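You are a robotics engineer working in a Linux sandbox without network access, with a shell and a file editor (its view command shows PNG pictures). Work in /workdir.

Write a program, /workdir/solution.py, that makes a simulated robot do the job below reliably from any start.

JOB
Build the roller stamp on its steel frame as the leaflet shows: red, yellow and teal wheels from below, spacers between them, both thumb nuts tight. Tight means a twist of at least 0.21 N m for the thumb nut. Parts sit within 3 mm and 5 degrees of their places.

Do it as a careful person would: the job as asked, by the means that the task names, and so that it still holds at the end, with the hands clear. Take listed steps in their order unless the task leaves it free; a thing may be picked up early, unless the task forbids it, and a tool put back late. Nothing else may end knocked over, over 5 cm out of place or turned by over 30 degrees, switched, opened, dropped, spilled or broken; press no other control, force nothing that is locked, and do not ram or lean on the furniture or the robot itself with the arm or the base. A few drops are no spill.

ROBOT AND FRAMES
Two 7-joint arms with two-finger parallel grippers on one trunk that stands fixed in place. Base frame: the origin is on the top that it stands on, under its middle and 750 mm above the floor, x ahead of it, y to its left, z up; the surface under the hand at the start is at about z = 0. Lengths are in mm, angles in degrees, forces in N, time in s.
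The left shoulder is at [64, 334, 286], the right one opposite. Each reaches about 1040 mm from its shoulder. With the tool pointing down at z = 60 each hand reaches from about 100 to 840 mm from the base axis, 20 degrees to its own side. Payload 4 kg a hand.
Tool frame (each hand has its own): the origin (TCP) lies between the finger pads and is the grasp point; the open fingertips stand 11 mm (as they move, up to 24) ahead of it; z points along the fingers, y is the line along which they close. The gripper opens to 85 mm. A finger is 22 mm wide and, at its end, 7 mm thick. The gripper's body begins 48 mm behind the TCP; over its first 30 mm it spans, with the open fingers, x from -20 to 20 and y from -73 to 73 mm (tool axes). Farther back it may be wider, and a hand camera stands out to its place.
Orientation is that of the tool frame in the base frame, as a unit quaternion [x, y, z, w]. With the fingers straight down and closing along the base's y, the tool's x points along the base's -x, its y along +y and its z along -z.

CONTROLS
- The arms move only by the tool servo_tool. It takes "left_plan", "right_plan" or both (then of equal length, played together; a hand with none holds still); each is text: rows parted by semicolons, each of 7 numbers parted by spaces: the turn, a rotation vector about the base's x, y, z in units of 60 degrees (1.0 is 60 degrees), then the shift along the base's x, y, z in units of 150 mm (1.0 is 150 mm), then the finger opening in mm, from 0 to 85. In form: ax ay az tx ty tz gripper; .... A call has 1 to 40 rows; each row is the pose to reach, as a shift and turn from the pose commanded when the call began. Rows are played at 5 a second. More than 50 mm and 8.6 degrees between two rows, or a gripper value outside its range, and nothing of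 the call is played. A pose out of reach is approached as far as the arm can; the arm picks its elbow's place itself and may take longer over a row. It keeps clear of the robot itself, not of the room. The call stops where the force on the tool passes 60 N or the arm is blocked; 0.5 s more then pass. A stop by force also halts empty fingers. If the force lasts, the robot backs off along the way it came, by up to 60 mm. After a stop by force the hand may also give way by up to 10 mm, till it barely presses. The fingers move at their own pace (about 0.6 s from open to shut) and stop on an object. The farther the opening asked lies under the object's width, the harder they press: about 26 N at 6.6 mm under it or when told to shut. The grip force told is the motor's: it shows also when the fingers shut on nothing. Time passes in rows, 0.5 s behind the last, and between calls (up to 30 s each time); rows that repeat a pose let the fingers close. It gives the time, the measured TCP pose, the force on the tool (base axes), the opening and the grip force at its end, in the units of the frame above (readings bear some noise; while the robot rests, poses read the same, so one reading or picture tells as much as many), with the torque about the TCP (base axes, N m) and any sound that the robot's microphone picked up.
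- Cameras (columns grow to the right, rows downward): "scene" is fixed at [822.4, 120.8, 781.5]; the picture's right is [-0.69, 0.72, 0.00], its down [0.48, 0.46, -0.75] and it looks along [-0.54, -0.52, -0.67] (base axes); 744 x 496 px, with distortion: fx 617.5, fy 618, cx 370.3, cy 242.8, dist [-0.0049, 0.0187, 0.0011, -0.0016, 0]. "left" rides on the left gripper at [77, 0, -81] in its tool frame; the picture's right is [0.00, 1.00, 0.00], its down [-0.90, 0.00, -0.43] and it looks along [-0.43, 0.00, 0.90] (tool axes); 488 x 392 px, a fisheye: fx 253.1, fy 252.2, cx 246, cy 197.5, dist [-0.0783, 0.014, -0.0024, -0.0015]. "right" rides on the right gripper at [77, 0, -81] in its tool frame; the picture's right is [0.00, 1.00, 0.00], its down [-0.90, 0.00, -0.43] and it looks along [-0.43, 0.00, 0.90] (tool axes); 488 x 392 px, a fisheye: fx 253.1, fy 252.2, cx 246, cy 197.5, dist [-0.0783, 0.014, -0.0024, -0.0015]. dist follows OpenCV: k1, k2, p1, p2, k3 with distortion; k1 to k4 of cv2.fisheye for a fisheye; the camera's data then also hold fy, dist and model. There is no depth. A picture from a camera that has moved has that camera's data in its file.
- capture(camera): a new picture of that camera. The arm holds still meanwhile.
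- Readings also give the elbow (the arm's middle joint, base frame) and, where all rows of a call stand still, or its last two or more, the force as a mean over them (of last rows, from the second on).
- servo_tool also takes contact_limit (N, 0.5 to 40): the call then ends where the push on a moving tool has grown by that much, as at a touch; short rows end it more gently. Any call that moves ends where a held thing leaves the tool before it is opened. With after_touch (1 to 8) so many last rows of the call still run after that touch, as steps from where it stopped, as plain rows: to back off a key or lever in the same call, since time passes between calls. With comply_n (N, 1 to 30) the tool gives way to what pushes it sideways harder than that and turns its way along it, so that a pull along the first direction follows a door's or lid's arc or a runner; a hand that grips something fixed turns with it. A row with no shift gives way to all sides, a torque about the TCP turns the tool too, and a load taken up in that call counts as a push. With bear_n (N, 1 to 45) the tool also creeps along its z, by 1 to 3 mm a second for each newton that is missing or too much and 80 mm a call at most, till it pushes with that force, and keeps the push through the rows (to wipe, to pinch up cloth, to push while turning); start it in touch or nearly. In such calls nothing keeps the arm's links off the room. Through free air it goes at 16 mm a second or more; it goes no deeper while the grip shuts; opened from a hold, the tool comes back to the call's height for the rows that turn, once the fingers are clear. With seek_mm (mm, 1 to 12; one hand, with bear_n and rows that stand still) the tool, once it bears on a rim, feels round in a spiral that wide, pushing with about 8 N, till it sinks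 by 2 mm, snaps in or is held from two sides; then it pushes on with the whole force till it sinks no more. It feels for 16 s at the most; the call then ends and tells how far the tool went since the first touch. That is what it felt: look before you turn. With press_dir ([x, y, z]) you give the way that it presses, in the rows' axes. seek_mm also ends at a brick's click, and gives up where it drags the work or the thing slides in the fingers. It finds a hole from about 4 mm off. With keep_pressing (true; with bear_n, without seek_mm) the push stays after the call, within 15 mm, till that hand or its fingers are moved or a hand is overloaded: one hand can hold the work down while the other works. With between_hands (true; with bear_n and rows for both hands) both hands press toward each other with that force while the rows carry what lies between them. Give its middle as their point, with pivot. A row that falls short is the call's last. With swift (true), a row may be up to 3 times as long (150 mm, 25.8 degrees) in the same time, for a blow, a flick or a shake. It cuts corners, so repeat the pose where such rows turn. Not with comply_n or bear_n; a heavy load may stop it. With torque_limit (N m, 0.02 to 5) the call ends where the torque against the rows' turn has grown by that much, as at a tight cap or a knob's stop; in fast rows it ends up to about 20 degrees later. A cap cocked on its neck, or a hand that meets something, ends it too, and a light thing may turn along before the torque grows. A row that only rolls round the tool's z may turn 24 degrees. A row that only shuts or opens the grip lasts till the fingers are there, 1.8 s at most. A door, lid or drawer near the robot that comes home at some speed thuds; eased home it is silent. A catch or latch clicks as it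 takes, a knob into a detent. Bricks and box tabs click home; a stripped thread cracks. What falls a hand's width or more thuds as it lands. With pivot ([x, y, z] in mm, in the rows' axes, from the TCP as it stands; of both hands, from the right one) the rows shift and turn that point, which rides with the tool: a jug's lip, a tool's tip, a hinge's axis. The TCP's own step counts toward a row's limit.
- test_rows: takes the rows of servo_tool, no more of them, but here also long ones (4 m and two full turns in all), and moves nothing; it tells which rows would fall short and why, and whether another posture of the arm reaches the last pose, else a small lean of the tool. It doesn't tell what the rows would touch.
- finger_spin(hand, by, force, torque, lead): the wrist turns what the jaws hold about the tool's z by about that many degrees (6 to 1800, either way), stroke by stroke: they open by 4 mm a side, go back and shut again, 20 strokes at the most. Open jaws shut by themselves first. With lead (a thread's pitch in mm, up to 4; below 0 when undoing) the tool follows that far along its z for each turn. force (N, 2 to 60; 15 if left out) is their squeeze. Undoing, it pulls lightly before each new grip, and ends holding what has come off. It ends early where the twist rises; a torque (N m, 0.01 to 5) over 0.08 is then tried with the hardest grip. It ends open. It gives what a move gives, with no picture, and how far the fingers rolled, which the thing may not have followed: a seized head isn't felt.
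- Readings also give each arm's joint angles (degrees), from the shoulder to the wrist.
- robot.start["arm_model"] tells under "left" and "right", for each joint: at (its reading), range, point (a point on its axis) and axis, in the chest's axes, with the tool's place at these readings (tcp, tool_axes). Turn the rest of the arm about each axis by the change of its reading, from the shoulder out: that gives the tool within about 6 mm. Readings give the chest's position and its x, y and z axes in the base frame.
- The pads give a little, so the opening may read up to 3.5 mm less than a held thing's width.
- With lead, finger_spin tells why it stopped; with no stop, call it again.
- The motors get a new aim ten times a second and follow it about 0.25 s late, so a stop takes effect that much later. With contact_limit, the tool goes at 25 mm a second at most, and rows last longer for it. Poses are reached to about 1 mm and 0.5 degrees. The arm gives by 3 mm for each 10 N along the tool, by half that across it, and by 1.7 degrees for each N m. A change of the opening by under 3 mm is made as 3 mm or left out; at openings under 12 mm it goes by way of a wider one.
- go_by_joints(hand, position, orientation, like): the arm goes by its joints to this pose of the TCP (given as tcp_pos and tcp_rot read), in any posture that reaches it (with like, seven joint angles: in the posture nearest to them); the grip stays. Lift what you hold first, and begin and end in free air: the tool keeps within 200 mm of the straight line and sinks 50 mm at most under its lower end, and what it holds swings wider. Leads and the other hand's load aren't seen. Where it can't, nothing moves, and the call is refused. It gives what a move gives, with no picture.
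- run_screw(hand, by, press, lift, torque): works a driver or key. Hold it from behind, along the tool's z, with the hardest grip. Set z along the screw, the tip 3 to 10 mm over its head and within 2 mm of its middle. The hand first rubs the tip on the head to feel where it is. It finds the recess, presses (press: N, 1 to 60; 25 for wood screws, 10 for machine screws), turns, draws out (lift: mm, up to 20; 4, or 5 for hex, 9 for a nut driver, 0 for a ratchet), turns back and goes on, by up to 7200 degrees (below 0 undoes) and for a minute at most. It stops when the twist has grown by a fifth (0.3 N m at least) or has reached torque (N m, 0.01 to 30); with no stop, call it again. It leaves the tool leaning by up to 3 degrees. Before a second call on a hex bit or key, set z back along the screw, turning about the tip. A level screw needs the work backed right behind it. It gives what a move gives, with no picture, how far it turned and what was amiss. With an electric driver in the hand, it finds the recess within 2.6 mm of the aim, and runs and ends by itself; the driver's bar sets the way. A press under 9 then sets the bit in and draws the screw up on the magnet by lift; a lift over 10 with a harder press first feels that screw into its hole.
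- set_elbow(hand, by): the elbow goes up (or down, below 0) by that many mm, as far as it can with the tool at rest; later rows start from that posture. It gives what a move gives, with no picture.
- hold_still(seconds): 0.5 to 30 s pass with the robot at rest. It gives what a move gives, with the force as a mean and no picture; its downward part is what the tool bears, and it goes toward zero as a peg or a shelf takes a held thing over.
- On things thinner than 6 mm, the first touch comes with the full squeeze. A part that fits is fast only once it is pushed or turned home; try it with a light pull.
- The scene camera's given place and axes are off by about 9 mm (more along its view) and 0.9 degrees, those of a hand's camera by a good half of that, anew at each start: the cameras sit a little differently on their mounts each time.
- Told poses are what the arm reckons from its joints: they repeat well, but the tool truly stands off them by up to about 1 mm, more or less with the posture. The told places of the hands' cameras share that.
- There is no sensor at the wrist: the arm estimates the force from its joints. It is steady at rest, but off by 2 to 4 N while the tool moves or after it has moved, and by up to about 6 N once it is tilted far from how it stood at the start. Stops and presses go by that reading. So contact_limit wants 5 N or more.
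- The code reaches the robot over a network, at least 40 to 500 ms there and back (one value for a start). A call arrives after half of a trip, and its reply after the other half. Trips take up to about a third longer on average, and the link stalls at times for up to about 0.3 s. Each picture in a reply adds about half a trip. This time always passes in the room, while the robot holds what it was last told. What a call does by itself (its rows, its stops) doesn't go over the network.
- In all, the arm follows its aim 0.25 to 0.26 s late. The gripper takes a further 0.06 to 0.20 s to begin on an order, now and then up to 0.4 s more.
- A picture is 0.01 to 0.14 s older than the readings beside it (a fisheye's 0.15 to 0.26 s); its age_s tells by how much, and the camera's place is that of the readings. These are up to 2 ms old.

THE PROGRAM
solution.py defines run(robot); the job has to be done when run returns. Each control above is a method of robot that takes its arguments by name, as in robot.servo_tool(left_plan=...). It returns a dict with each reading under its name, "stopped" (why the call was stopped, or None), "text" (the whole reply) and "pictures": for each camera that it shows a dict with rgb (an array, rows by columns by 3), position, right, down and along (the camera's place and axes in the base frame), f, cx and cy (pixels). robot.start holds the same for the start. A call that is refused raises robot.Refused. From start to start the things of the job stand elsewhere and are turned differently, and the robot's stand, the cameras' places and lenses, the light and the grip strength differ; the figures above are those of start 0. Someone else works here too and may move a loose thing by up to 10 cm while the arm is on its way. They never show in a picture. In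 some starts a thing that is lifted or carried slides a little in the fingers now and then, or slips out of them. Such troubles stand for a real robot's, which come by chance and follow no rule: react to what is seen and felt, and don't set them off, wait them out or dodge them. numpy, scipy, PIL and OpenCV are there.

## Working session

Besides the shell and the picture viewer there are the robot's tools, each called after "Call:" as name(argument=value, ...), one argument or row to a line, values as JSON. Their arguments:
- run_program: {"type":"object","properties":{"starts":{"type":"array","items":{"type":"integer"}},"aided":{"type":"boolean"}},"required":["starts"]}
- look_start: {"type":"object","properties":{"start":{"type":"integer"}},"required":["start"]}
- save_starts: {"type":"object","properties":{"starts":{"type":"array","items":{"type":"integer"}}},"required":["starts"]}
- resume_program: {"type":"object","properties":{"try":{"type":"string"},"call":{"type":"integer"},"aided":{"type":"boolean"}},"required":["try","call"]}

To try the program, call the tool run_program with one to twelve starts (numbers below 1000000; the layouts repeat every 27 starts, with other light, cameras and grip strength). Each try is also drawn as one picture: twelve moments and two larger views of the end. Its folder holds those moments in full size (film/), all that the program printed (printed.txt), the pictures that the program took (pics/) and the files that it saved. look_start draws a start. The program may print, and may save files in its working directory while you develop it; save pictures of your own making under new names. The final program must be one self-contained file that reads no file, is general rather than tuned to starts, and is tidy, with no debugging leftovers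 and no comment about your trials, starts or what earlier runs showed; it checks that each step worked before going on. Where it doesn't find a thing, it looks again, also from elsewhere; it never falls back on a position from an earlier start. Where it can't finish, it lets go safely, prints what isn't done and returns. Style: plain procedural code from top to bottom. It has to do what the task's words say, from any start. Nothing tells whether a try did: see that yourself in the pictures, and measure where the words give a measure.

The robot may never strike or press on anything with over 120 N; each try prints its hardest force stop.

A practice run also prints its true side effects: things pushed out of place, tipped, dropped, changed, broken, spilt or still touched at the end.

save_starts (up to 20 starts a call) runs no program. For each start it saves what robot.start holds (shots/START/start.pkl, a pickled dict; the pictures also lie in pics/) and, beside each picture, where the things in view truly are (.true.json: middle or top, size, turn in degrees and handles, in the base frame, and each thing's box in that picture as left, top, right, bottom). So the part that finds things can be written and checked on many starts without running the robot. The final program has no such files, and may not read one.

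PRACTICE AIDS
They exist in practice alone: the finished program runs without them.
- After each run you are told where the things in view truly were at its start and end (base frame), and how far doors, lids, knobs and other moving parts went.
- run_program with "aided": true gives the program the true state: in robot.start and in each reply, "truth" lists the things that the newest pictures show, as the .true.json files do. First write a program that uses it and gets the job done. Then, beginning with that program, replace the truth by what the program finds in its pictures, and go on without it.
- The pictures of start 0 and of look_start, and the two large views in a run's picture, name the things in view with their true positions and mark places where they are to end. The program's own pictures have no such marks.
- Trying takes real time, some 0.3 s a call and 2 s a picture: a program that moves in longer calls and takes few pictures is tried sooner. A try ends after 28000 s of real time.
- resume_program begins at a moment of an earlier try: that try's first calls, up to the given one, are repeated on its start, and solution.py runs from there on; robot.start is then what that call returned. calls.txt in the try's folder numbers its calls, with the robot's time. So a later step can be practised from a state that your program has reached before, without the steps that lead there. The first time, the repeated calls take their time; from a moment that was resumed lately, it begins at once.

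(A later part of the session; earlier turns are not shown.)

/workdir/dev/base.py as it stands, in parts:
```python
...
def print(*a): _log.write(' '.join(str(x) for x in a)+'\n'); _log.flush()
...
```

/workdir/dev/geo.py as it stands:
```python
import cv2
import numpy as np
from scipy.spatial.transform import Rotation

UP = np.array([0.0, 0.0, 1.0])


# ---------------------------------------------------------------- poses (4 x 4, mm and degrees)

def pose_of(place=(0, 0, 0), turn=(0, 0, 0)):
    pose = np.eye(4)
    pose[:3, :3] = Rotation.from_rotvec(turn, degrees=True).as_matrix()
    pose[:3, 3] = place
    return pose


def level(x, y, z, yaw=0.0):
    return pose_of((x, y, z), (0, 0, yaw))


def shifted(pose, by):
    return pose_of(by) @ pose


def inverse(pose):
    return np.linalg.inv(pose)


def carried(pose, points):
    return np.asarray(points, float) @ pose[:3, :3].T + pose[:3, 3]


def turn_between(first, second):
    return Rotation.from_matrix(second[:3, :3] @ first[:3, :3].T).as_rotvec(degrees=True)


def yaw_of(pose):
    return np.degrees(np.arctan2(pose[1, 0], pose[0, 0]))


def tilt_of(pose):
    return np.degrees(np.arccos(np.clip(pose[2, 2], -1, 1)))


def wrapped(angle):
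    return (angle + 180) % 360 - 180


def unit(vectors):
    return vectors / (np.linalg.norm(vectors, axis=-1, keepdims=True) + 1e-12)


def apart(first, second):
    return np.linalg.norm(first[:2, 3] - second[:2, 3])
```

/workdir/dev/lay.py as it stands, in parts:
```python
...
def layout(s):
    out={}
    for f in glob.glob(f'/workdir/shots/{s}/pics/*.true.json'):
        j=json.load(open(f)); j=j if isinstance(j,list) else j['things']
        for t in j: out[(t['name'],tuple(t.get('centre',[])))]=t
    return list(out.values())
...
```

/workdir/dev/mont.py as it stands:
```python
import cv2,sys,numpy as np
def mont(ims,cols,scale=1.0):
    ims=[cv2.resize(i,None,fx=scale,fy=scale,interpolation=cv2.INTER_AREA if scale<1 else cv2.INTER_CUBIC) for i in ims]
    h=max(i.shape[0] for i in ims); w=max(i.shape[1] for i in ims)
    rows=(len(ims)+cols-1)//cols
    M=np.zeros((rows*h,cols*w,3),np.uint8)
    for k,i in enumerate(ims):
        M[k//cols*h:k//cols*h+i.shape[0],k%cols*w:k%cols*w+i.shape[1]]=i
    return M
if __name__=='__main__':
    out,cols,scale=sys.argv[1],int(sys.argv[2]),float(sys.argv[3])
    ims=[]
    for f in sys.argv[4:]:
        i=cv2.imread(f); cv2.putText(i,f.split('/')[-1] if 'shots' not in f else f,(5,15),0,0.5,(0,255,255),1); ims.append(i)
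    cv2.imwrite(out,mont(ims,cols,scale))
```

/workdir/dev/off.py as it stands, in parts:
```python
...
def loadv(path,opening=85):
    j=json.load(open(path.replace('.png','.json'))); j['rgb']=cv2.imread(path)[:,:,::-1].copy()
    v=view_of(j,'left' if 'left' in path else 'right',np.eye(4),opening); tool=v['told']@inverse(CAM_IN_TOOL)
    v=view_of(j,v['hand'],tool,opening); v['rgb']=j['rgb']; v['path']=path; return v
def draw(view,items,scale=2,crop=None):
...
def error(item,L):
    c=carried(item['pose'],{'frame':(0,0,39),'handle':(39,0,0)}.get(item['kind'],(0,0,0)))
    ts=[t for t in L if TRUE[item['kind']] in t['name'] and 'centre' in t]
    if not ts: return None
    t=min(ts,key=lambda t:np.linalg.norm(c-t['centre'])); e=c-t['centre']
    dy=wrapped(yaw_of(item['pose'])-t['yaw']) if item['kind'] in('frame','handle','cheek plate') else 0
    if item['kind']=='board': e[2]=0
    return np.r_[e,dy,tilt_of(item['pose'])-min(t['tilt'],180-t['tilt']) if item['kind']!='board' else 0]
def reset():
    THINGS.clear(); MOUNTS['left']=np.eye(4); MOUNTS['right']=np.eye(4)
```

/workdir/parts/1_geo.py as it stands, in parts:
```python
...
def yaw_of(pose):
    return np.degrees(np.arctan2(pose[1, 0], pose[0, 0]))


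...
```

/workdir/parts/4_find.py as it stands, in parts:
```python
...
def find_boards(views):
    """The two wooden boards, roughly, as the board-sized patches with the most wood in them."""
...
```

```bash
cd /workdir; cat parts/2_shapes.py parts/3_fit.py
```

```text
# ---------------------------------------------------------------- the parts of the kit

AXLE, PIN, DOWEL, STUD = -54.0, -13.5, 26.0, 58.0     # places of the posts along the frame
POST_TOPS = {AXLE: 78.0, PIN: 66.0, DOWEL: 27.5, STUD: 78.0}
BOARD_TOP, RAIL_TOP = 8.0, 17.0
ON_ITS_SIDE = (90, 0, 0)


def circle_edge(x, z, radius, facing, rim=False):
    """Rows of point, tangent and the normals of the two faces that meet there."""
    out = circle(1, count=int(max(20, 2.6 * radius)))
    face = np.tile(facing * UP, (len(out), 1))
    return np.stack([out * radius + (x, 0, z), np.cross(UP, out), face, out if rim else face], 1)


def box_edges(solid):
    edges, half, axes = [], solid['half'], np.eye(3)
    for k in np.flatnonzero(half >= 5):
        i, j = (k + 1) % 3, (k + 2) % 3
        for a, b, s in grid((-1, 1), (-1, 1), np.linspace(2 - half[k], half[k] - 2, int(min(half[k] / 1.5, 45)))):
            point = solid['pose'][:3, 3] + s * axes[k] + a * half[i] * axes[i] + b * half[j] * axes[j]
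            edges.append([point, axes[k], a * axes[i], b * axes[j]])
    return np.array(edges)


def outline(half=None, circles=()):
    """A face's outline from above: complex points and the squares of their tangents."""
    points, tangents = [], []
    for x, radius in circles:
        out = np.exp(2j * np.pi * np.linspace(0, 1, int(8 * max(radius, 8)), endpoint=False))
        points.append(x + radius * out), tangents.append(-out ** 2)
    for along, across, way in ((*half, 1), (*half[::-1], 1j)) if half else ():
        line = way * (grid(np.arange(-along, along, 0.8), (-across, across)) @ [1, 1j])
        points.append(line), tangents.append(np.full(len(line), way ** 2))
    return np.concatenate(points), np.concatenate(tangents)


def rest(middle, face, lines, turns=(0,), turn=(0, 0, 0)):
    """A way to lie: heights of the origin and of the outlined face, and the yaws with the same outline."""
    return {'pose': pose_of((0, 0, middle), turn), 'face': face, 'outline': lines, 'turns': turns}


def form(solids, circles, spots, hues, saturations, rests):
    """Solids and edges of a part, with spots on it whose colour lies in the given ranges."""
    return {'solids': solids, 'spots': spots, 'hues': hues, 'saturations': saturations, 'rests': rests,
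            'edges': np.concatenate([box_edges(s) for s in solids if not s['round']] + circles),
            'skin': np.concatenate([skin_of(solid) for solid in solids])}


def ring_form(radius, half, marks, coloured, hues, saturations):
    circles = [circle_edge(0, s * half, r, s, r == radius) for r in (*marks, radius) for s in (1, -1)]
    spots = [circle(coloured, s * half) for s in (1, -1)]
    rests = [rest(half, 2 * half, outline(circles=[(0, r) for r in (*marks, radius)]))]
    if half > radius:
        spots += [circle(radius, s * half / 2) for s in (1, -1)]
        rests.append(rest(radius, radius, outline((radius, half)), turn=ON_ITS_SIDE))
    return form([rod((0, 0, 0), radius, half)], circles, np.concatenate(spots), hues, saturations, rests)


def frame_form():
    posts = [rod((x, 0, (top + 4) / 2), 3.85, (top - 6) / 2) for x, top in POST_TOPS.items()]
    circles = [circle_edge(x, z, r, 1) for x, top in POST_TOPS.items() for z, r in ((5, 3.9), (top, 2.9))]
    return form([box((0, 0, 2.5), (71.6, 23.5, 2.5))] + posts, circles, grid(np.linspace(-64, 64, 9), (-15, 15), (5,)),
                (-80, 280), (0, 0.22), [rest(0, 5, outline((71.6, 23.5)), (0, 180))])


def handle_form():
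    grip = [rod((x, 0, 0), radius, half, (0, 90, 0))
            for x, radius, half in ((39, 8.4, 7), (52, 10.6, 6), (78, 12.7, 20), (103, 10.5, 6))]
    circles = [circle_edge(x, s * 27.25, 4.75, s) for x in (-16, 16) for s in (1, -1)]
    spots = [grid((-26, 0, 26), (-8, 8), (-27.25, 27.25)), grid((-20, 0, 20), (-14, 14), (-14, 14))]
    spots += [circle(12.7, x, 8)[:, ::-1] for x in (64, 74, 84, 94)]
    return form([box((0, 0, 0), (32, 14, 27.25))] + grip, circles, np.concatenate(spots), (12, 48), (0.17, 0.8),
                [rest(27.25, 54.5, outline((32, 14), [(-16, 4.75), (16, 4.75)]), (0, 180)),
                 rest(14, 28, outline((32, 27.25)), (0, 180), ON_ITS_SIDE)])


def plate_form():
    holes = [(x, 4.85) for x in (AXLE, PIN, STUD)]
    return form([box((0, 0, 0), (72, 24, 3))], [circle_edge(x, s * 3, r, s) for x, r in holes for s in (1, -1)],
                grid((-66, -34, 4, 22, 40), (-12, 0, 12), (-3, 3)), (-80, 280), (0, 0.26),
                [rest(3, 6, outline((72, 24)), (0, 180))])


FORMS = {
    'frame': frame_form(),
    'red wheel': ring_form(26, 6, (4.2, 24.7), 8, (-18, 14), (0.25, 1)),
    'yellow wheel': ring_form(26, 6, (4.2, 24.7), 8, (37, 62), (0.3, 1)),
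    'teal wheel': ring_form(26, 6, (4.2, 24.7), 8, (155, 200), (0.2, 1)),
    'blue wheel': ring_form(26, 6, (4.2, 24.7), 8, (208, 240), (0.22, 1)),
    'spacer': ring_form(12, 4.5, (4.1,), 8, (-80, 280), (0, 0.24)),
    'ink roller': ring_form(14, 26.5, (4.2, 8.5), 11.3, (230, 280), (0.25, 1)),
    'handle': handle_form(),
    'cheek plate': plate_form(),
    'thumb nut': ring_form(14.7, 7, (3.9,), 9.5, (33, 70), (0.2, 1)),
    'board': form([box((0, 0, 0), (105, 135, 4))], [], grid(np.linspace(-90, 90, 7), np.linspace(-120, 120, 9), (4,)),
                  (15, 45), (0.18, 0.6), [rest(4, 8, outline((105, 135)))]),
}


# ---------------------------------------------------------------- the robot and its table

SHOULDERS = {'left': np.array([60.0, 330.0, 286.0]), 'right': np.array([60.0, -330.0, 286.0])}
COLUMNS = [rod((60, y, 170), 47, 170) for y in (330, -330)] + [rod((0, 0, 30), 56, 30), rod((0, 0, 400), 45, 400)]
BENCH = np.array([[20.0, -860.0], [425.0, 90.0]])       # the part of the table that both hands can look over


def finger_reach(opening):
    """How far the fingertips stand ahead of the TCP."""
    return np.sqrt(57.15 ** 2 - (opening / 2 - 6.2) ** 2) - 33.15


def hand_solids(opening):
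    tip, side = finger_reach(opening), opening / 2
    solids = [box((0, 0, -70), (21, 34, 22))]
    for s in (-1, 1):
        solids += [box((0, s * (side + 4), tip - 19), (11, 4, 19)), box((0, s * (side + 9), tip - 24), (9, 5, 12)),
                   box((0, s * (side + 13), tip - 36), (14, 7, 10)), box((0, s * (side + 16), tip - 48), (19.5, 15, 9)),
                   box((0, s * (side / 4 + 38), -66), (19.5, 21, 26))]
    return solids


# ---------------------------------------------------------------- the hand cameras

MOUNTS = {'left': np.eye(4), 'right': np.eye(4)}        # how each camera sits off its told place


def view_of(picture, hand, tool, opening):
    """A picture with its camera's data and a mask of where the hand leaves the sight free."""
    told = np.eye(4)
    told[:3, :3] = Rotation.from_matrix(np.transpose([picture[k] for k in ('right', 'down', 'along')])).as_matrix()
    told[:3, 3] = picture['position']
    view = {'hand': hand, 'told': told, 'image': cv2.GaussianBlur(np.asarray(picture['rgb'], np.float32), (0, 0), 0.6),
            'bend': [*picture['dist'][::-1], 1], 'focal': np.array([picture['f'], picture['fy']]),
            'centre': np.array([picture['cx'], picture['cy']])}
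    free = np.zeros(view['image'].shape[:2], np.uint8)
    cv2.circle(free, tuple(int(c) for c in view['centre']), int(0.95 * picture['f']), 1, -1)
    for solid in placed(hand_solids(opening), tool):
        cv2.fillConvexPoly(free, cv2.convexHull(np.int32(np.rint(pixels_of(view, skin_of(solid, 15))))), 0)
    view['free'] = cv2.erode(free, np.ones((7, 7)), borderType=cv2.BORDER_CONSTANT, borderValue=0) > 0
    return view


def camera_of(view):
    return view['told'] @ MOUNTS[view['hand']]


def pixels_of(view, points):
    local = carried(inverse(camera_of(view)), points)
    across = np.hypot(local[..., 0], local[..., 1]) + 1e-9
    angle = np.arctan2(across, local[..., 2])
    bent = angle * np.polyval(view['bend'], np.minimum(angle, 1.2) ** 2)
    return local[..., :2] * (bent / across)[..., None] * view['focal'] + view['centre']


def in_sight(view, points, solids=()):
    """Which points are in the picture and not behind the fingers or the solids."""
    columns, rows = np.clip(pixels_of(view, points), 0, np.array(view['free'].shape[::-1]) - 1).astype(int).T
    seen = view['free'][rows, columns]
    seen[seen] = ~hidden(points[seen], camera_of(view)[:3, 3], solids, -0.8)
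    return seen


def sampled(image, pixels):
    rows = pixels.reshape(len(pixels), -1, 2).astype(np.float32)
    return cv2.remap(image, rows, None, cv2.INTER_LINEAR).reshape(*pixels.shape[:-1], -1)


# ---------------------------------------------------------------- fitting parts to the edges in pictures

THINGS = []     # all that is known to lie on the table: kind, form and pose of each


def solids_of(thing):
    return placed(thing['form']['solids'], thing['pose'])


def solids_near(item, skipped=()):
    """The solids of the other things that could hide a part of this one."""
    return [solid for thing in THINGS if not any(thing is other for other in (item, *skipped))
            and thing['kind'] != 'board' and apart(thing['pose'], item['pose']) < 170 for solid in solids_of(thing)]


def visible_edges(view, item, others):
    """Points and tangents of the edges and outlines of a part that this view shows."""
    eye = carried(inverse(item['pose']), camera_of(view)[:3, 3])
    edges, solids = item['form']['edges'], item['form']['solids']
    sight = unit(eye - edges[:, 0])
    found = [edges[np.maximum(np.sum(sight * edges[:, 2], 1), np.sum(sight * edges[:, 3], 1)) > 0.12, :2]]
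    for solid in solids:
        (x, y, _), (radius, _, half) = local_to(solid, eye), solid['half']
        if solid['round'] and half > 6.5 and np.hypot(x, y) > 1.5 * radius:
            along = np.outer(np.linspace(1.5 - half, half - 1.5, int(half / 1.2)), UP)
            for angle in np.degrees(np.arctan2(y, x) + np.arccos(radius / np.hypot(x, y)) * np.array([-1, 1])):
                line = carried(solid['pose'], along + radius * heading(angle))
                found.append(np.stack([line, np.tile(solid['pose'][:3, 2], (len(line), 1))], 1))
    found = np.concatenate(found)
    found = found[in_sight(view, carried(item['pose'], found[:, 0]), others)]
    found = found[~hidden(found[:, 0], eye, solids)]
    return carried(item['pose'], found[:, 0]), found[:, 1] @ item['pose'][:3, :3].T


def edge_offsets(view, points, tangents, reach):
    """Searches across each edge: its offset in pixels, a weight for its contrast, and pixels moved per mm."""
    pixels = pixels_of(view, points)
    slope = (pixels_of(view, points[:, None] + 0.1 * np.eye(3)) - pixels[:, None]) / 0.1
    along = unit(np.einsum('nk,nkj->nj', tangents, slope))
    across = along[:, ::-1] * [1, -1]
    steps = np.arange(-np.ceil(reach) - 1.5, np.ceil(reach) + 1.6, 0.5)
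    line = pixels[:, None] + steps[:, None] * across[:, None]
    profile = sum(sampled(view['image'], line + s * along[:, None]) for s in (-1, 0, 1)) / 3
    rise = np.linalg.norm(profile[:, 4:] - profile[:, :-4], axis=2)
    middle, before, after = rise[:, 1:-1], rise[:, :-2], rise[:, 2:]
    peaks = np.sqrt(middle) * (middle >= before) * (middle >= after) * np.exp(-0.5 * (steps[3:-3] / reach) ** 2)
    best, rows = peaks.argmax(1), np.arange(len(points))
    a, b, c = before[rows, best], middle[rows, best], after[rows, best]
    offset = steps[3:-3][best] + 0.25 * np.clip((c - a) / np.maximum(2 * b - a - c, 1e-6), -1, 1)
    light = np.linalg.norm(profile[rows, best + 3], axis=1)
    contrast = (peaks[rows, best] > 0) * np.maximum(b - 2.5, 0) / (light + 40)
    return offset, contrast ** 2 / (contrast ** 2 + 0.06 ** 2), np.einsum('nj,nkj->nk', across, slope)


def fit(items, views, give, reaches=(5, 3, 2, 1.3), axes=np.eye(3), skipped=(), calibrate=False):
    """Moves each item onto its edges in the views, and with calibrate the cameras' mounts too.

    give says how far an item may be off, along and about the axes. Sets 'match' (0 to 1) and 'shown'."""
    hands = list(MOUNTS)
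    spread = np.concatenate([np.tile(give, len(items)), np.tile(calibrate * np.array([5, 5, 5, 0.8, 0.8, 0.8]), 2)])
    prior, moved = 1 / np.maximum(spread, 1e-4) ** 2, np.zeros(len(spread))
    for item in items:
        item['match'], item['shown'] = 0.0, 0
    for reach in reaches:
        terms = []
        for k, item in enumerate(items):
            others = solids_near(item, skipped)
            for view in views:
                points, tangents = visible_edges(view, item, others)
                if len(points) == 0:
                    continue
                offset, weight, slope = edge_offsets(view, points, tangents, reach)
                row, camera = np.zeros((len(points), len(spread))), camera_of(view)
                for slot, origin, ways in ((k, item['pose'][:3, 3], axes),
                                           (len(items) + hands.index(view['hand']), camera[:3, 3], -camera[:3, :3])):
                    row[:, 6 * slot:6 * slot + 6] = np.hstack([slope @ ways,
                                                               np.radians(np.cross(points - origin, slope)) @ ways])
                terms.append((row, offset, weight, np.full(len(row), k)))
        if not terms:
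            return
        rows, offsets, weights, owners = map(np.concatenate, zip(*terms))
        step = np.zeros(len(spread))
        for scale in np.array([1, 0.6, 0.35, 0.25, 0.25]) * max(reach, 1.8):
            trust = weights / (1 + ((offsets - rows @ step) / scale) ** 2) ** 2
            step = np.linalg.solve(rows.T @ (rows * trust[:, None]) + np.diag(prior),
                                   rows.T @ (trust * offsets) - prior * moved)
        moved += step
        agree, steps = weights * np.exp(-0.5 * ((offsets - rows @ step) / 0.7) ** 2), step.reshape(-1, 2, 3)
        for k, item in enumerate(items):
            item['pose'] = turned(shifted(item['pose'], axes @ steps[k, 0]), axes @ steps[k, 1])
            item['shown'] = int(np.sum(owners == k))
            item['match'] = np.sum(agree[owners == k]) / (item['shown'] + 5)
        for hand, (shift, turn) in zip(hands, steps[-2:]) if calibrate else ():
            MOUNTS[hand] = MOUNTS[hand] @ pose_of(shift, turn)


def has_colour(colours, shape):
    hue, saturation, _ = cv2.cvtColor(colours[None].astype(np.float32), cv2.COLOR_RGB2HSV)[0].T
    (low, high), (least, most) = shape['hues'], shape['saturations']
    return ((hue - low) % 360 <= high - low) & (saturation >= least) & (saturation <= most)


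def likeness(item, views, skipped=()):
    """The share of a part's spots in sight that have its colour."""
    spots, others, right = carried(item['pose'], item['form']['spots']), solids_near(item, skipped), []
    for view in views:
        seen = in_sight(view, spots, others) & ~hidden(spots, camera_of(view)[:3, 3], solids_of(item))
        if seen.any():
            right.extend(has_colour(sampled(view['image'], pixels_of(view, spots[seen])), item['form']))
    return np.mean(right) if right else 0.0
```

```bash
cd /workdir; cat parts/4_find.py; cat dev/t1.py dev/off.py dev/lay.py
```

```text
# ---------------------------------------------------------------- finding parts

FLAT = (9, 9, 0, 0, 0, 9)           # how far a part may be off when it rests flat,
LOOSE = (9, 9, 5, 8, 8, 9)          # and when it may lean on something


def edge_field(views, height, scale, area):
    """The edges' directions on a level plane as squared complex tangents, averaged over the views."""
    xs, ys = (np.arange(low, high, scale) for low, high in area.T)
    points = grid(xs, ys, (height,))
    total, count = np.zeros((len(xs), len(ys)), np.complex64), np.zeros((len(xs), len(ys)), np.float32)
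    for view in views:
        eye, coarse = camera_of(view)[:3, 3], grid(xs[::4], ys[::4], (height,))
        seen = in_sight(view, coarse) & (unit(eye - coarse)[:, 2] > 0.55)
        seen = cv2.resize(seen.reshape(len(xs[::4]), -1).astype(np.float32), (len(ys), len(xs))) > 0.99
        if not seen.any():
            continue
        sharp = cv2.GaussianBlur(view['image'], (0, 0), 0.3 * scale * view['focal'][0] / (eye[2] - height))
        image = sampled(sharp, pixels_of(view, points).reshape(len(xs), len(ys), 2))
        rise = np.gradient(image, axis=0) + 1j * np.gradient(image, axis=1)
        floor = (0.035 * (np.linalg.norm(image, axis=2) + 40)) ** 2
        total -= seen * np.sum(rise ** 2, 2) / (np.sum(np.abs(rise) ** 2, 2) + floor)
        count += seen
    return xs, ys, total / (count + 0.3)


def outline_peaks(way, views, floor, area, count):
    """Poses on this floor where the outline of a resting part stands out."""
    points, tangents = way['outline']
    radius = np.abs(points).max()
    scale = max(1.3, radius / 40)
    xs, ys, field = edge_field(views, floor + way['face'], scale, area)
    size = int(radius / scale) + 2
    yaws = [0] if np.abs(np.mean(points ** 4)) < 1 else np.arange(0, 180, np.degrees(1.5 * scale / radius))
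    best, best_yaw = np.zeros(field.shape, np.float32), np.zeros(field.shape)
    for yaw in yaws:
        spin, kernel = np.exp(1j * np.radians(yaw)), np.zeros((2 * size + 1, 2 * size + 1), complex)
        cells = points * spin / scale
        np.add.at(kernel, (np.rint(cells.real).astype(int) + size, np.rint(cells.imag).astype(int) + size),
                  tangents * spin ** 2 / len(points))
        score = sum(cv2.filter2D(np.float32(part(field)), -1, part(kernel), borderType=cv2.BORDER_CONSTANT)
                    for part in (np.real, np.imag))
        best_yaw[score > best], best = yaw, np.maximum(best, score)
    peaks = np.argwhere((best > 0.12) & (best == cv2.dilate(best, np.ones((7, 7)))))
    peaks = sorted(peaks, key=lambda cell: -best[tuple(cell)])[:count]
    return [level(xs[i], ys[j], floor, best_yaw[i, j] + turn) @ way['pose'] for i, j in peaks for turn in way['turns']]


def find_boards(views):
    """The two wooden boards, roughly, as the board-sized patches with the most wood in them."""
    xs, ys = (np.arange(low - 40, high + 40, 4.0) for low, high in BENCH.T)
    points, shape, boards = grid(xs, ys, (BOARD_TOP,)), FORMS['board'], []
    wood, count = np.zeros(len(points)), np.zeros(len(points))
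    for view in views:
        seen = in_sight(view, points)
        colours = sampled(view['image'], pixels_of(view, points).reshape(len(xs), len(ys), 2)).reshape(-1, 3)
        wood, count = wood + seen * (has_colour(colours, shape) - 0.4), count + seen
    wood, around = wood / (count + 0.1), 4 * grid(np.arange(-44, 45), np.arange(-44, 45), (0,))
    for _ in range(2):
        options = []
        for yaw in range(0, 180, 2):
            kernel = covers(level(0, 0, 0, yaw), around).reshape(89, 89)
            score = cv2.filter2D(wood.reshape(len(xs), -1), -1, kernel / kernel.sum(), borderType=cv2.BORDER_CONSTANT)
            options.append((score.max(), yaw, score.argmax()))
        score, yaw, cell = max(options)
        if score > 0.25:
            boards.append({'kind': 'board', 'form': shape, 'pose': level(*points[cell, :2], BOARD_TOP / 2, yaw)})
            wood[covers(boards[-1]['pose'], points)] = -1
    return boards


def covers(board, points, margin=0.0):
    """Which points lie over a board at this pose."""
    return np.all(np.abs(carried(inverse(board), points)[:, :2]) < FORMS['board']['solids'][0]['half'][:2] + margin, 1)


def floors_at(kind, pose=None):
    """The heights on which a part may rest, anywhere or at this pose."""
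    over = [covers(board['pose'], pose[None, :3, 3], margin)[0] for margin in (25, -12)
            for board in THINGS if board['kind'] == 'board'] if pose is not None else []
    half = len(over) // 2
    floors = [] if any(over[half:]) else [0.0]
    if not over or any(over[:half]):
        floors += [BOARD_TOP, RAIL_TOP] if kind == 'cheek plate' else [BOARD_TOP]
    return floors


def laid_flat(item):
    """The pose of a part resting flat near its own, or None if it leans or hovers."""
    pose = item['pose']
    for way in item['form']['rests']:
        up = pose[:3, :3] @ way['pose'][2, :3]
        turn = turn_onto(up * np.sign(up[2]), UP)
        rise = min((floor + way['pose'][2, 3] - pose[2, 3] for floor in floors_at(item['kind'], pose)), key=abs)
        if np.linalg.norm(turn) < 20 and abs(rise) < 9:
            return raised(turned(pose, turn), rise)
    return None


def quality(item, views, skipped=()):
    return item['match'] * min(1, 0.2 + likeness(item, views, skipped)) * min(1, item['shown'] / 40)


def refine(item, views, skipped=()):
    """Fits a resting part, flat unless two views or more show clearly that it leans."""
    leaning = dict(item, flat=False)
    fit([leaning], views, LOOSE if len(views) > 1 else FLAT, (5, 4, 3, 2, 1.3), skipped=(item, *skipped))
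    lying = dict(item, flat=True, pose=laid_flat(leaning), match=0)
    if lying['pose'] is not None:
        fit([lying], views, FLAT, (4, 2.5, 1.3), skipped=(item, *skipped))
    item.update(leaning if leaning['match'] > 1.12 * lying['match'] or lying['pose'] is None else lying)
    item['quality'] = quality(item, views, skipped)


def search(kind, views, area=BENCH, skipped=()):
    """The most likely part of this kind in the views that isn't one of the things known, or None."""
    shape, items = FORMS[kind], []
    taken = [solid for thing in THINGS if not any(thing is other for other in skipped) and thing['kind'] != 'board'
             for solid in solids_of(thing)]
    for way in shape['rests']:
        for floor in floors_at(kind):
            for pose in outline_peaks(way, views, floor, area, 12):
                item = {'kind': kind, 'form': shape, 'pose': pose}
                if floor in floors_at(kind, pose) and clearance(pose[:3, 3] + np.outer((0, 4), UP), taken) > 0 \
                        and likeness(item, views, skipped) > 0.35:
                    fit([item], views, FLAT, (2.5,), skipped=skipped)
                    items.append(item)
    items = sorted(items, key=lambda item: -quality(item, views, skipped))[:4]
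    for item in items:
        refine(item, views, skipped)
    return max(items, key=lambda item: item['quality'], default=None)


exec(open('/workdir/dev/off.py').read())
np.set_printoptions(suppress=True,linewidth=200)
for d in sorted(glob.glob('runs/01[78]_*')):
    s=int(d.split('start')[1])
    if len(sys.argv)>1 and str(s) not in sys.argv[1:]: continue
    L=layout(s); V=[loadv(f) for f in sorted(glob.glob(d+'/pics/*.png')) if '000_' not in f]
    reset(); t0=time.time()
    THINGS.extend(find_boards(V))
    fit(THINGS,V,FLAT,(12,9,7,5,3,2),calibrate=True)
    print('==',s,[round(float(b['match']),2) for b in THINGS],round(time.time()-t0,1))
    for kind in ('red wheel','yellow wheel','teal wheel','blue wheel','ink roller','cheek plate','frame','handle','thumb nut','thumb nut','spacer','spacer'):
        it=search(kind,V)
        if it is None: print('none',kind); continue
        THINGS.append(it)
    fit([t for t in THINGS if t.get('flat',True)],V,FLAT,(3,2,1.3),calibrate=True)
    print('   ',round(time.time()-t0,1),[np.r_[MOUNTS[h][:3,3],turn_between(np.eye(4),MOUNTS[h])].round(1).tolist() for h in MOUNTS])
    print('    q',' '.join('%s %.2f'%(t['kind'][:3],t.get('quality',0)) for t in THINGS))
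    for t in THINGS:
        e=error(t,L)
        if np.abs(e).max()>1.6 or not t.get('flat',True): print('      ',t['kind'],t.get('flat'),e.round(1),round(t['match'],2))
import sys,json,glob,pickle,time
sys.path.insert(0,'/workdir/dev')
from mont import mont
from lay import layout
for _f in sorted(glob.glob('/workdir/parts/*.py')): exec(compile(open(_f).read(),_f,'exec'))
CAM_IN_TOOL=np.eye(4); CAM_IN_TOOL[:3,:3]=np.array([[0,1,0],[-.9031,0,-.4294],[-.4294,0,.9031]]).T; CAM_IN_TOOL[:3,3]=[76.2,0,-81.2]
def loadv(path,opening=85):
    j=json.load(open(path.replace('.png','.json'))); j['rgb']=cv2.imread(path)[:,:,::-1].copy()
    v=view_of(j,'left' if 'left' in path else 'right',np.eye(4),opening); tool=v['told']@inverse(CAM_IN_TOOL)
    v=view_of(j,v['hand'],tool,opening); v['rgb']=j['rgb']; v['path']=path; return v
def draw(view,items,scale=2,crop=None):
    im=cv2.resize(view['rgb'][:,:,::-1],None,fx=scale,fy=scale,interpolation=cv2.INTER_CUBIC); allp=[]
    for it in items:
        p,t=visible_edges(view,it,solids_near(it))
        if not len(p): continue
        px=(pixels_of(view,p)+.5)*scale-.5; allp.append(px)
        for u in px: cv2.circle(im,(int(round(u[0])),int(round(u[1]))),1,(0,255,0),-1)
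    if crop and allp:
        a=np.concatenate(allp); lo=np.maximum(a.min(0)-25,0).astype(int); hi=(a.max(0)+25).astype(int)
        im=im[lo[1]:hi[1],lo[0]:hi[0]]
    if crop: im=cv2.resize(im,None,fx=crop/max(im.shape),fy=crop/max(im.shape),interpolation=cv2.INTER_AREA)
    return im
TRUE={'frame':'roller frame','red wheel':'red pattern','yellow wheel':'yellow pattern','teal wheel':'teal pattern','blue wheel':'blue pattern','spacer':'spacer','ink roller':'ink roller','handle':'roller handle','cheek plate':'cheek plate','thumb nut':'thumb nut','board':' board'}
def error(item,L):
    c=carried(item['pose'],{'frame':(0,0,39),'handle':(39,0,0)}.get(item['kind'],(0,0,0)))
    ts=[t for t in L if TRUE[item['kind']] in t['name'] and 'centre' in t]
    if not ts: return None
    t=min(ts,key=lambda t:np.linalg.norm(c-t['centre'])); e=c-t['centre']
    dy=wrapped(yaw_of(item['pose'])-t['yaw']) if item['kind'] in('frame','handle','cheek plate') else 0
    if item['kind']=='board': e[2]=0
    return np.r_[e,dy,tilt_of(item['pose'])-min(t['tilt'],180-t['tilt']) if item['kind']!='board' else 0]
def reset():
    THINGS.clear(); MOUNTS['left']=np.eye(4); MOUNTS['right']=np.eye(4)
import json,glob,numpy as np
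def layout(s):
    out={}
    for f in glob.glob(f'/workdir/shots/{s}/pics/*.true.json'):
        j=json.load(open(f)); j=j if isinstance(j,list) else j['things']
        for t in j: out[(t['name'],tuple(t.get('centre',[])))]=t
    return list(out.values())
if __name__=='__main__':
    known=('roller frame','pattern wheel','spacer','ink roller','roller handle','cheek plate','thumb nut','board')
    for s in range(27):
        print(s,[(t['name'],[int(v) for v in t['centre']],[int(v) for v in t.get('size',[])]) for t in layout(s) if not any(k in t['name'] for k in known) and t['name']!='leaflet'])
```

```bash
cd /workdir; cat dev/base.py; cat solution.py
```

```text
exec(open('/workdir/dev/geo.py').read())
import time
AIM={}; LAST={}
def told(h):
    r=LAST['r']; T=np.eye(4); T[:3,:3]=Rotation.from_quat(r[h+'_tcp_rot']).as_matrix(); T[:3,3]=r[h+'_tcp_pos']; return T
def begin(robot):
    LAST['r']=robot.start; LAST['robot']=robot
    for h in ('left','right'): AIM[h]=told(h)
    LAST['g']={h:min(85,robot.start[h+'_width']) for h in ('left','right')}
def down(p,yaw=0,lean=0):
    return level(*p,yaw)@pose_of(turn=(0,180+lean,0))
def show(h,tag=''):
    r=LAST['r']
    print(tag,h,'t',r['time_s'],'pos',r[h+'_tcp_pos'],'err',(told(h)[:3,3]-AIM[h][:3,3]).round(2),turn_between(AIM[h],told(h)).round(2),'F',r[h+'_force'],'M',r[h+'_moment'],'w',r[h+'_width'],r[h+'_finger_force'],'Q',np.round(r[h+'_joint angles']).astype(int).tolist(),'elb',int(r[h+'_elbow'][2]),r['stopped'])
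    for l in r['text'].split('\n'):
        if not l.startswith(('left_','right_','chest','time_s','left joints','right joints')): print('      |',l)
def go(h,T,g=None,step=45,ang=8,rest=0,quiet=False,**kw):
    if g is None: g=LAST['g'][h]
    LAST['g'][h]=g
    rv=turn_between(AIM[h],T); d=T[:3,3]-AIM[h][:3,3]
    n=int(max(1,np.ceil(np.linalg.norm(d)/step),np.ceil(np.linalg.norm(rv)/ang)))
    plan=';'.join(' '.join('%.6f'%v for v in [*(rv*k/n/60),*(d*k/n/150),g]) for k in list(range(1,n+1))+[n]*rest)
    r=LAST['r']=LAST['robot'].servo_tool(**{h+'_plan':plan},**kw); AIM[h]=T
    if not quiet: show(h,'go')
    if r['stopped']: AIM[h]=told(h)
    return r
def by(h,d,**kw): return go(h,shifted(AIM[h],d),**kw)
def wait(h,s=0.5):
    LAST['r']=LAST['robot'].hold_still(seconds=s); show(h,'wait')
def shot(h):
    r=LAST['robot'].capture(camera=h)
    return r
def truth(r,name):
    return [t for t in r['truth'] if t['name']==name]
SH={'left':np.array([60,330.]),'right':np.array([60,-330.])}
def split(h,T):
    d=T[:2,3]-SH[h]; az=np.degrees(np.arctan2(d[1],d[0]))
    z=-T[:3,2]; ax=np.cross(UP,z); tilt=unit(ax)*np.degrees(np.arctan2(np.linalg.norm(ax),z[2]))
    flat=pose_of(turn=-tilt)@T; yaw=np.degrees(np.arctan2(-flat[1,0],-flat[0,0]))
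    t=level(0,0,0,-yaw)[:3,:3]@tilt
    return np.array([np.hypot(*d),az,T[2,3],(yaw-az)%360,t[0],t[1]])
def join(h,s):
    xy=SH[h]+s[0]*np.array([np.cos(np.radians(s[1])),np.sin(np.radians(s[1]))])
    return level(*xy,s[2],s[1]+s[3])@pose_of(turn=(s[4],s[5],0))@pose_of(turn=(0,180,0))
def planrows(h,poses,g,A=None):
    A=AIM[h] if A is None else A
    return ';'.join(' '.join('%.6f'%v for v in [*(turn_between(A,T)/60),*((T[:3,3]-A[:3,3])/150),g]) for T in poses)
def arc(h,T,g=None,step=40,rest=1,**kw):
    if g is None: g=LAST['g'][h]
    LAST['g'][h]=g
    a,b=split(h,AIM[h]),split(h,T)
    q=LAST['r'][h+'_joint angles']; g7=180+q[6]*(1 if h=='right' else -1); a[3]=g7+wrapped(a[3]-g7)
    n=int(np.ceil(max(1,np.hypot(np.hypot(b[0]-a[0],b[2]-a[2]),np.radians(b[1]-a[1])*max(a[0],b[0]))/step,np.hypot(b[1]+b[3]-a[1]-a[3],np.linalg.norm(b[4:]-a[4:]))/7.5)))
    poses=[join(h,a+(b-a)*k/n) for k in range(1,n+1)]+[T]*rest
    while poses:
        part,poses=poses[:22],poses[22:]
        r=LAST['r']=LAST['robot'].servo_tool(**{h+'_plan':planrows(h,part,g)},**kw); AIM[h]=part[-1]
        if r['stopped'] or 'out of reach' in r['text']:
            show(h,'arc!'); AIM[h]=told(h); return r
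    show(h,'arc'); return r
import sys
_log=open('log.txt','w')
def print(*a): _log.write(' '.join(str(x) for x in a)+'\n'); _log.flush()
def tip(w): return np.sqrt(57.15 ** 2 - (w / 2 - 6.2) ** 2) - 33.15
def spin(h,**kw):
    r=LAST['r']=LAST['robot'].finger_spin(hand=h,**kw); print('SPIN',kw); show(h,'spin'); AIM[h]=told(h); LAST['g'][h]=r[h+'_width']
    print('   yaw',yaw_of(told(h)).round(1),'left F',r['left_force'],r['left_tcp_pos'])
    t=shot(h).get('truth',[]); print('   ',[(x['name'][:12],x['centre'],x['yaw'],x['tilt']) for x in t if x['name'] in ('thumb nut','roller frame','roller handle','cheek plate')])
    return r
exec(open('/workdir/dev/base.py').read())
import json
def over(p,yaw,height):
    c,s=np.cos(np.radians(yaw)),np.sin(np.radians(yaw)); k=76-0.14*height
    return down((p[0]+k*c,p[1]+k*s,height-81),yaw)
def run(robot):
    begin(robot); out=[]
    for h,views,park in (('left',[((240,-110),0,320),((230,-130),90,280),((210,-130),180,320),((240,-300),170,260)],(400,180,250)),
                         ('right',[((240,-620),0,320),((240,-620),90,280),((220,-620),180,320),((270,-350),180,260),((270,-350),90,300)],(300,-680,250))):
        for p,yaw,H in views:
            arc(h,over(p,yaw,H),g=85,rest=2); r=shot(h); out.append(r.get('truth'))
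        arc(h,down(park,90 if h=='right' else 120))
    json.dump(out,open('truth.json','w'))
```

View /workdir/start0/pics/000_scene.png

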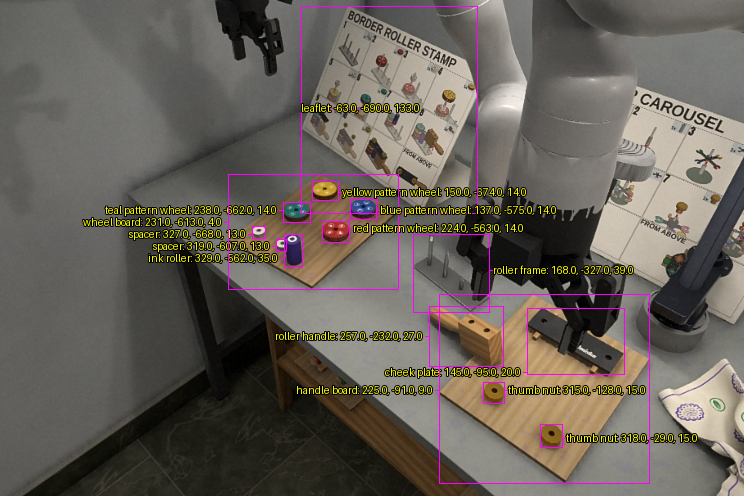

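```bash
cd /workdir; cat dev/mont.py; ls runs/018_start5 runs/018_start5/pics; python3 - <<'E'
import sys; sys.path.insert(0,'dev')
from mont import mont
import cv2,glob
ims=[cv2.imread(f) for f in sorted(glob.glob('runs/018_start5/pics/*.png')) if '000_' not in f]
import inspect; print(inspect.signature(mont))
E
python3 -c "
import sys; sys.path.insert(0,'dev')
from lay import layout
for t in layout(5): print({k:v for k,v in t.items() if k not in('box',)})"
```

```text
import cv2,sys,numpy as np
def mont(ims,cols,scale=1.0):
    ims=[cv2.resize(i,None,fx=scale,fy=scale,interpolation=cv2.INTER_AREA if scale<1 else cv2.INTER_CUBIC) for i in ims]
    h=max(i.shape[0] for i in ims); w=max(i.shape[1] for i in ims)
    rows=(len(ims)+cols-1)//cols
    M=np.zeros((rows*h,cols*w,3),np.uint8)
    for k,i in enumerate(ims):
        M[k//cols*h:k//cols*h+i.shape[0],k%cols*w:k%cols*w+i.shape[1]]=i
    return M
if __name__=='__main__':
    out,cols,scale=sys.argv[1],int(sys.argv[2]),float(sys.argv[3])
    ims=[]
    for f in sys.argv[4:]:
        i=cv2.imread(f); cv2.putText(i,f.split('/')[-1] if 'shots' not in f else f,(5,15),0,0.5,(0,255,255),1); ims.append(i)
    cv2.imwrite(out,mont(ims,cols,scale))
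runs/018_start5:
calls.txt
film
film.png
log.txt
pics
printed.txt
solution.py
truth.json

runs/018_start5/pics:
000_left.json
000_left.png
000_right.json
000_right.png
000_scene.json
000_scene.png
002_left.json
002_left.png
005_left.json
005_left.png
007_left.json
007_left.png
010_left.json
010_left.png
014_right.json
014_right.png
016_right.json
016_right.png
019_right.json
019_right.png
021_right.json
021_right.png
024_right.json
024_right.png
(ims, cols, scale=1.0)
{'name': 'roller frame', 'centre': [180.0, -341.0, 39.0], 'size': [144.0, 48.0, 78.0], 'yaw': 59.0, 'tilt': 0, 'foot_top_z': [0.0, 78.0]}
{'name': 'red pattern wheel', 'centre': [258.0, -515.0, 14.0], 'size': [52.0, 52.0, 12.0], 'yaw': 157.0, 'tilt': 0, 'foot_top_z': [8.0, 20.0]}
{'name': 'yellow pattern wheel', 'centre': [156.0, -602.0, 14.0], 'size': [52.0, 52.0, 12.0], 'yaw': 57.0, 'tilt': 0, 'foot_top_z': [8.0, 20.0]}
{'name': 'teal pattern wheel', 'centre': [244.0, -606.0, 14.0], 'size': [52.0, 52.0, 12.0], 'yaw': 7.0, 'tilt': 0, 'foot_top_z': [8.0, 20.0]}
{'name': 'spacer', 'centre': [331.0, -629.0, 13.0], 'size': [24.0, 24.0, 9.0], 'yaw': -93.0, 'tilt': 0, 'foot_top_z': [8.0, 17.0]}
{'name': 'spacer', 'centre': [347.0, -573.0, 13.0], 'size': [24.0, 24.0, 9.0], 'yaw': -157.0, 'tilt': 0, 'foot_top_z': [8.0, 17.0]}
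{'name': 'ink roller', 'centre': [342.0, -524.0, 35.0], 'size': [28.0, 28.0, 53.0], 'yaw': 170.0, 'tilt': 0, 'foot_top_z': [8.0, 61.0]}
{'name': 'roller handle', 'centre': [337.0, -209.0, 27.0], 'size': [142.0, 28.0, 55.0], 'yaw': -1.0, 'tilt': 0, 'foot_top_z': [0.0, 55.0]}
{'name': 'cheek plate', 'centre': [185.0, -77.0, 20.0], 'size': [144.0, 48.0, 6.0], 'yaw': 92.0, 'tilt': 0, 'foot_top_z': [17.0, 23.0]}
{'name': 'thumb nut', 'centre': [354.0, -112.0, 15.0], 'size': [30.0, 30.0, 14.0], 'yaw': -88.0, 'tilt': 0, 'foot_top_z': [8.0, 22.0]}
{'name': 'thumb nut', 'centre': [362.0, -25.0, 15.0], 'size': [30.0, 30.0, 14.0], 'yaw': -84.0, 'tilt': 0, 'foot_top_z': [8.0, 22.0]}
{'name': 'leaflet', 'centre': [-70.0, -671.0, 133.0], 'size': [420.0, 193.0, 265.0], 'yaw': 83.0, 'tilt': 0, 'foot_top_z': [0.0, 265.0]}
{'name': 'wheel board', 'centre': [246.0, -556.0, 4.0], 'size': [210.0, 270.0, 8.0], 'yaw': 87.0, 'tilt': 0, 'foot_top_z': [0.0, 8.0]}
{'name': 'blue pattern wheel', 'centre': [161.0, -502.0, 14.0], 'size': [52.0, 52.0, 12.0], 'yaw': 7.0, 'tilt': 0, 'foot_top_z': [8.0, 20.0]}
{'name': 'handle board', 'centre': [265.0, -75.0, 9.0], 'size': [210.0, 270.0, 17.0], 'yaw': 92.0, 'tilt': 0, 'foot_top_z': [0.0, 17.0]}
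```

```bash
cd /workdir; cat > dev/t3.py <<'E'
exec(open('/workdir/dev/off.py').read())
d=glob.glob('runs/01[78]_start'+sys.argv[1])[0]; s=int(sys.argv[1])
L=layout(s); V=[loadv(f) for f in sorted(glob.glob(d+'/pics/*.png')) if '000_' not in f]
reset(); THINGS.extend(find_boards(V))
for b in THINGS: print(b['pose'][:3,3],yaw_of(b['pose']),error(b,L))
cv2.imwrite('dev/m1.png',mont([draw(v,THINGS,1) for v in V],3))
E
python3 dev/t3.py 5
```

```text
[304. -96.   4.] 2.0 [ 39. -21.   0.   0.   0.]
[ 244. -552.    4.] 86.0 [-2.  4.  0.  0.  0.]
```

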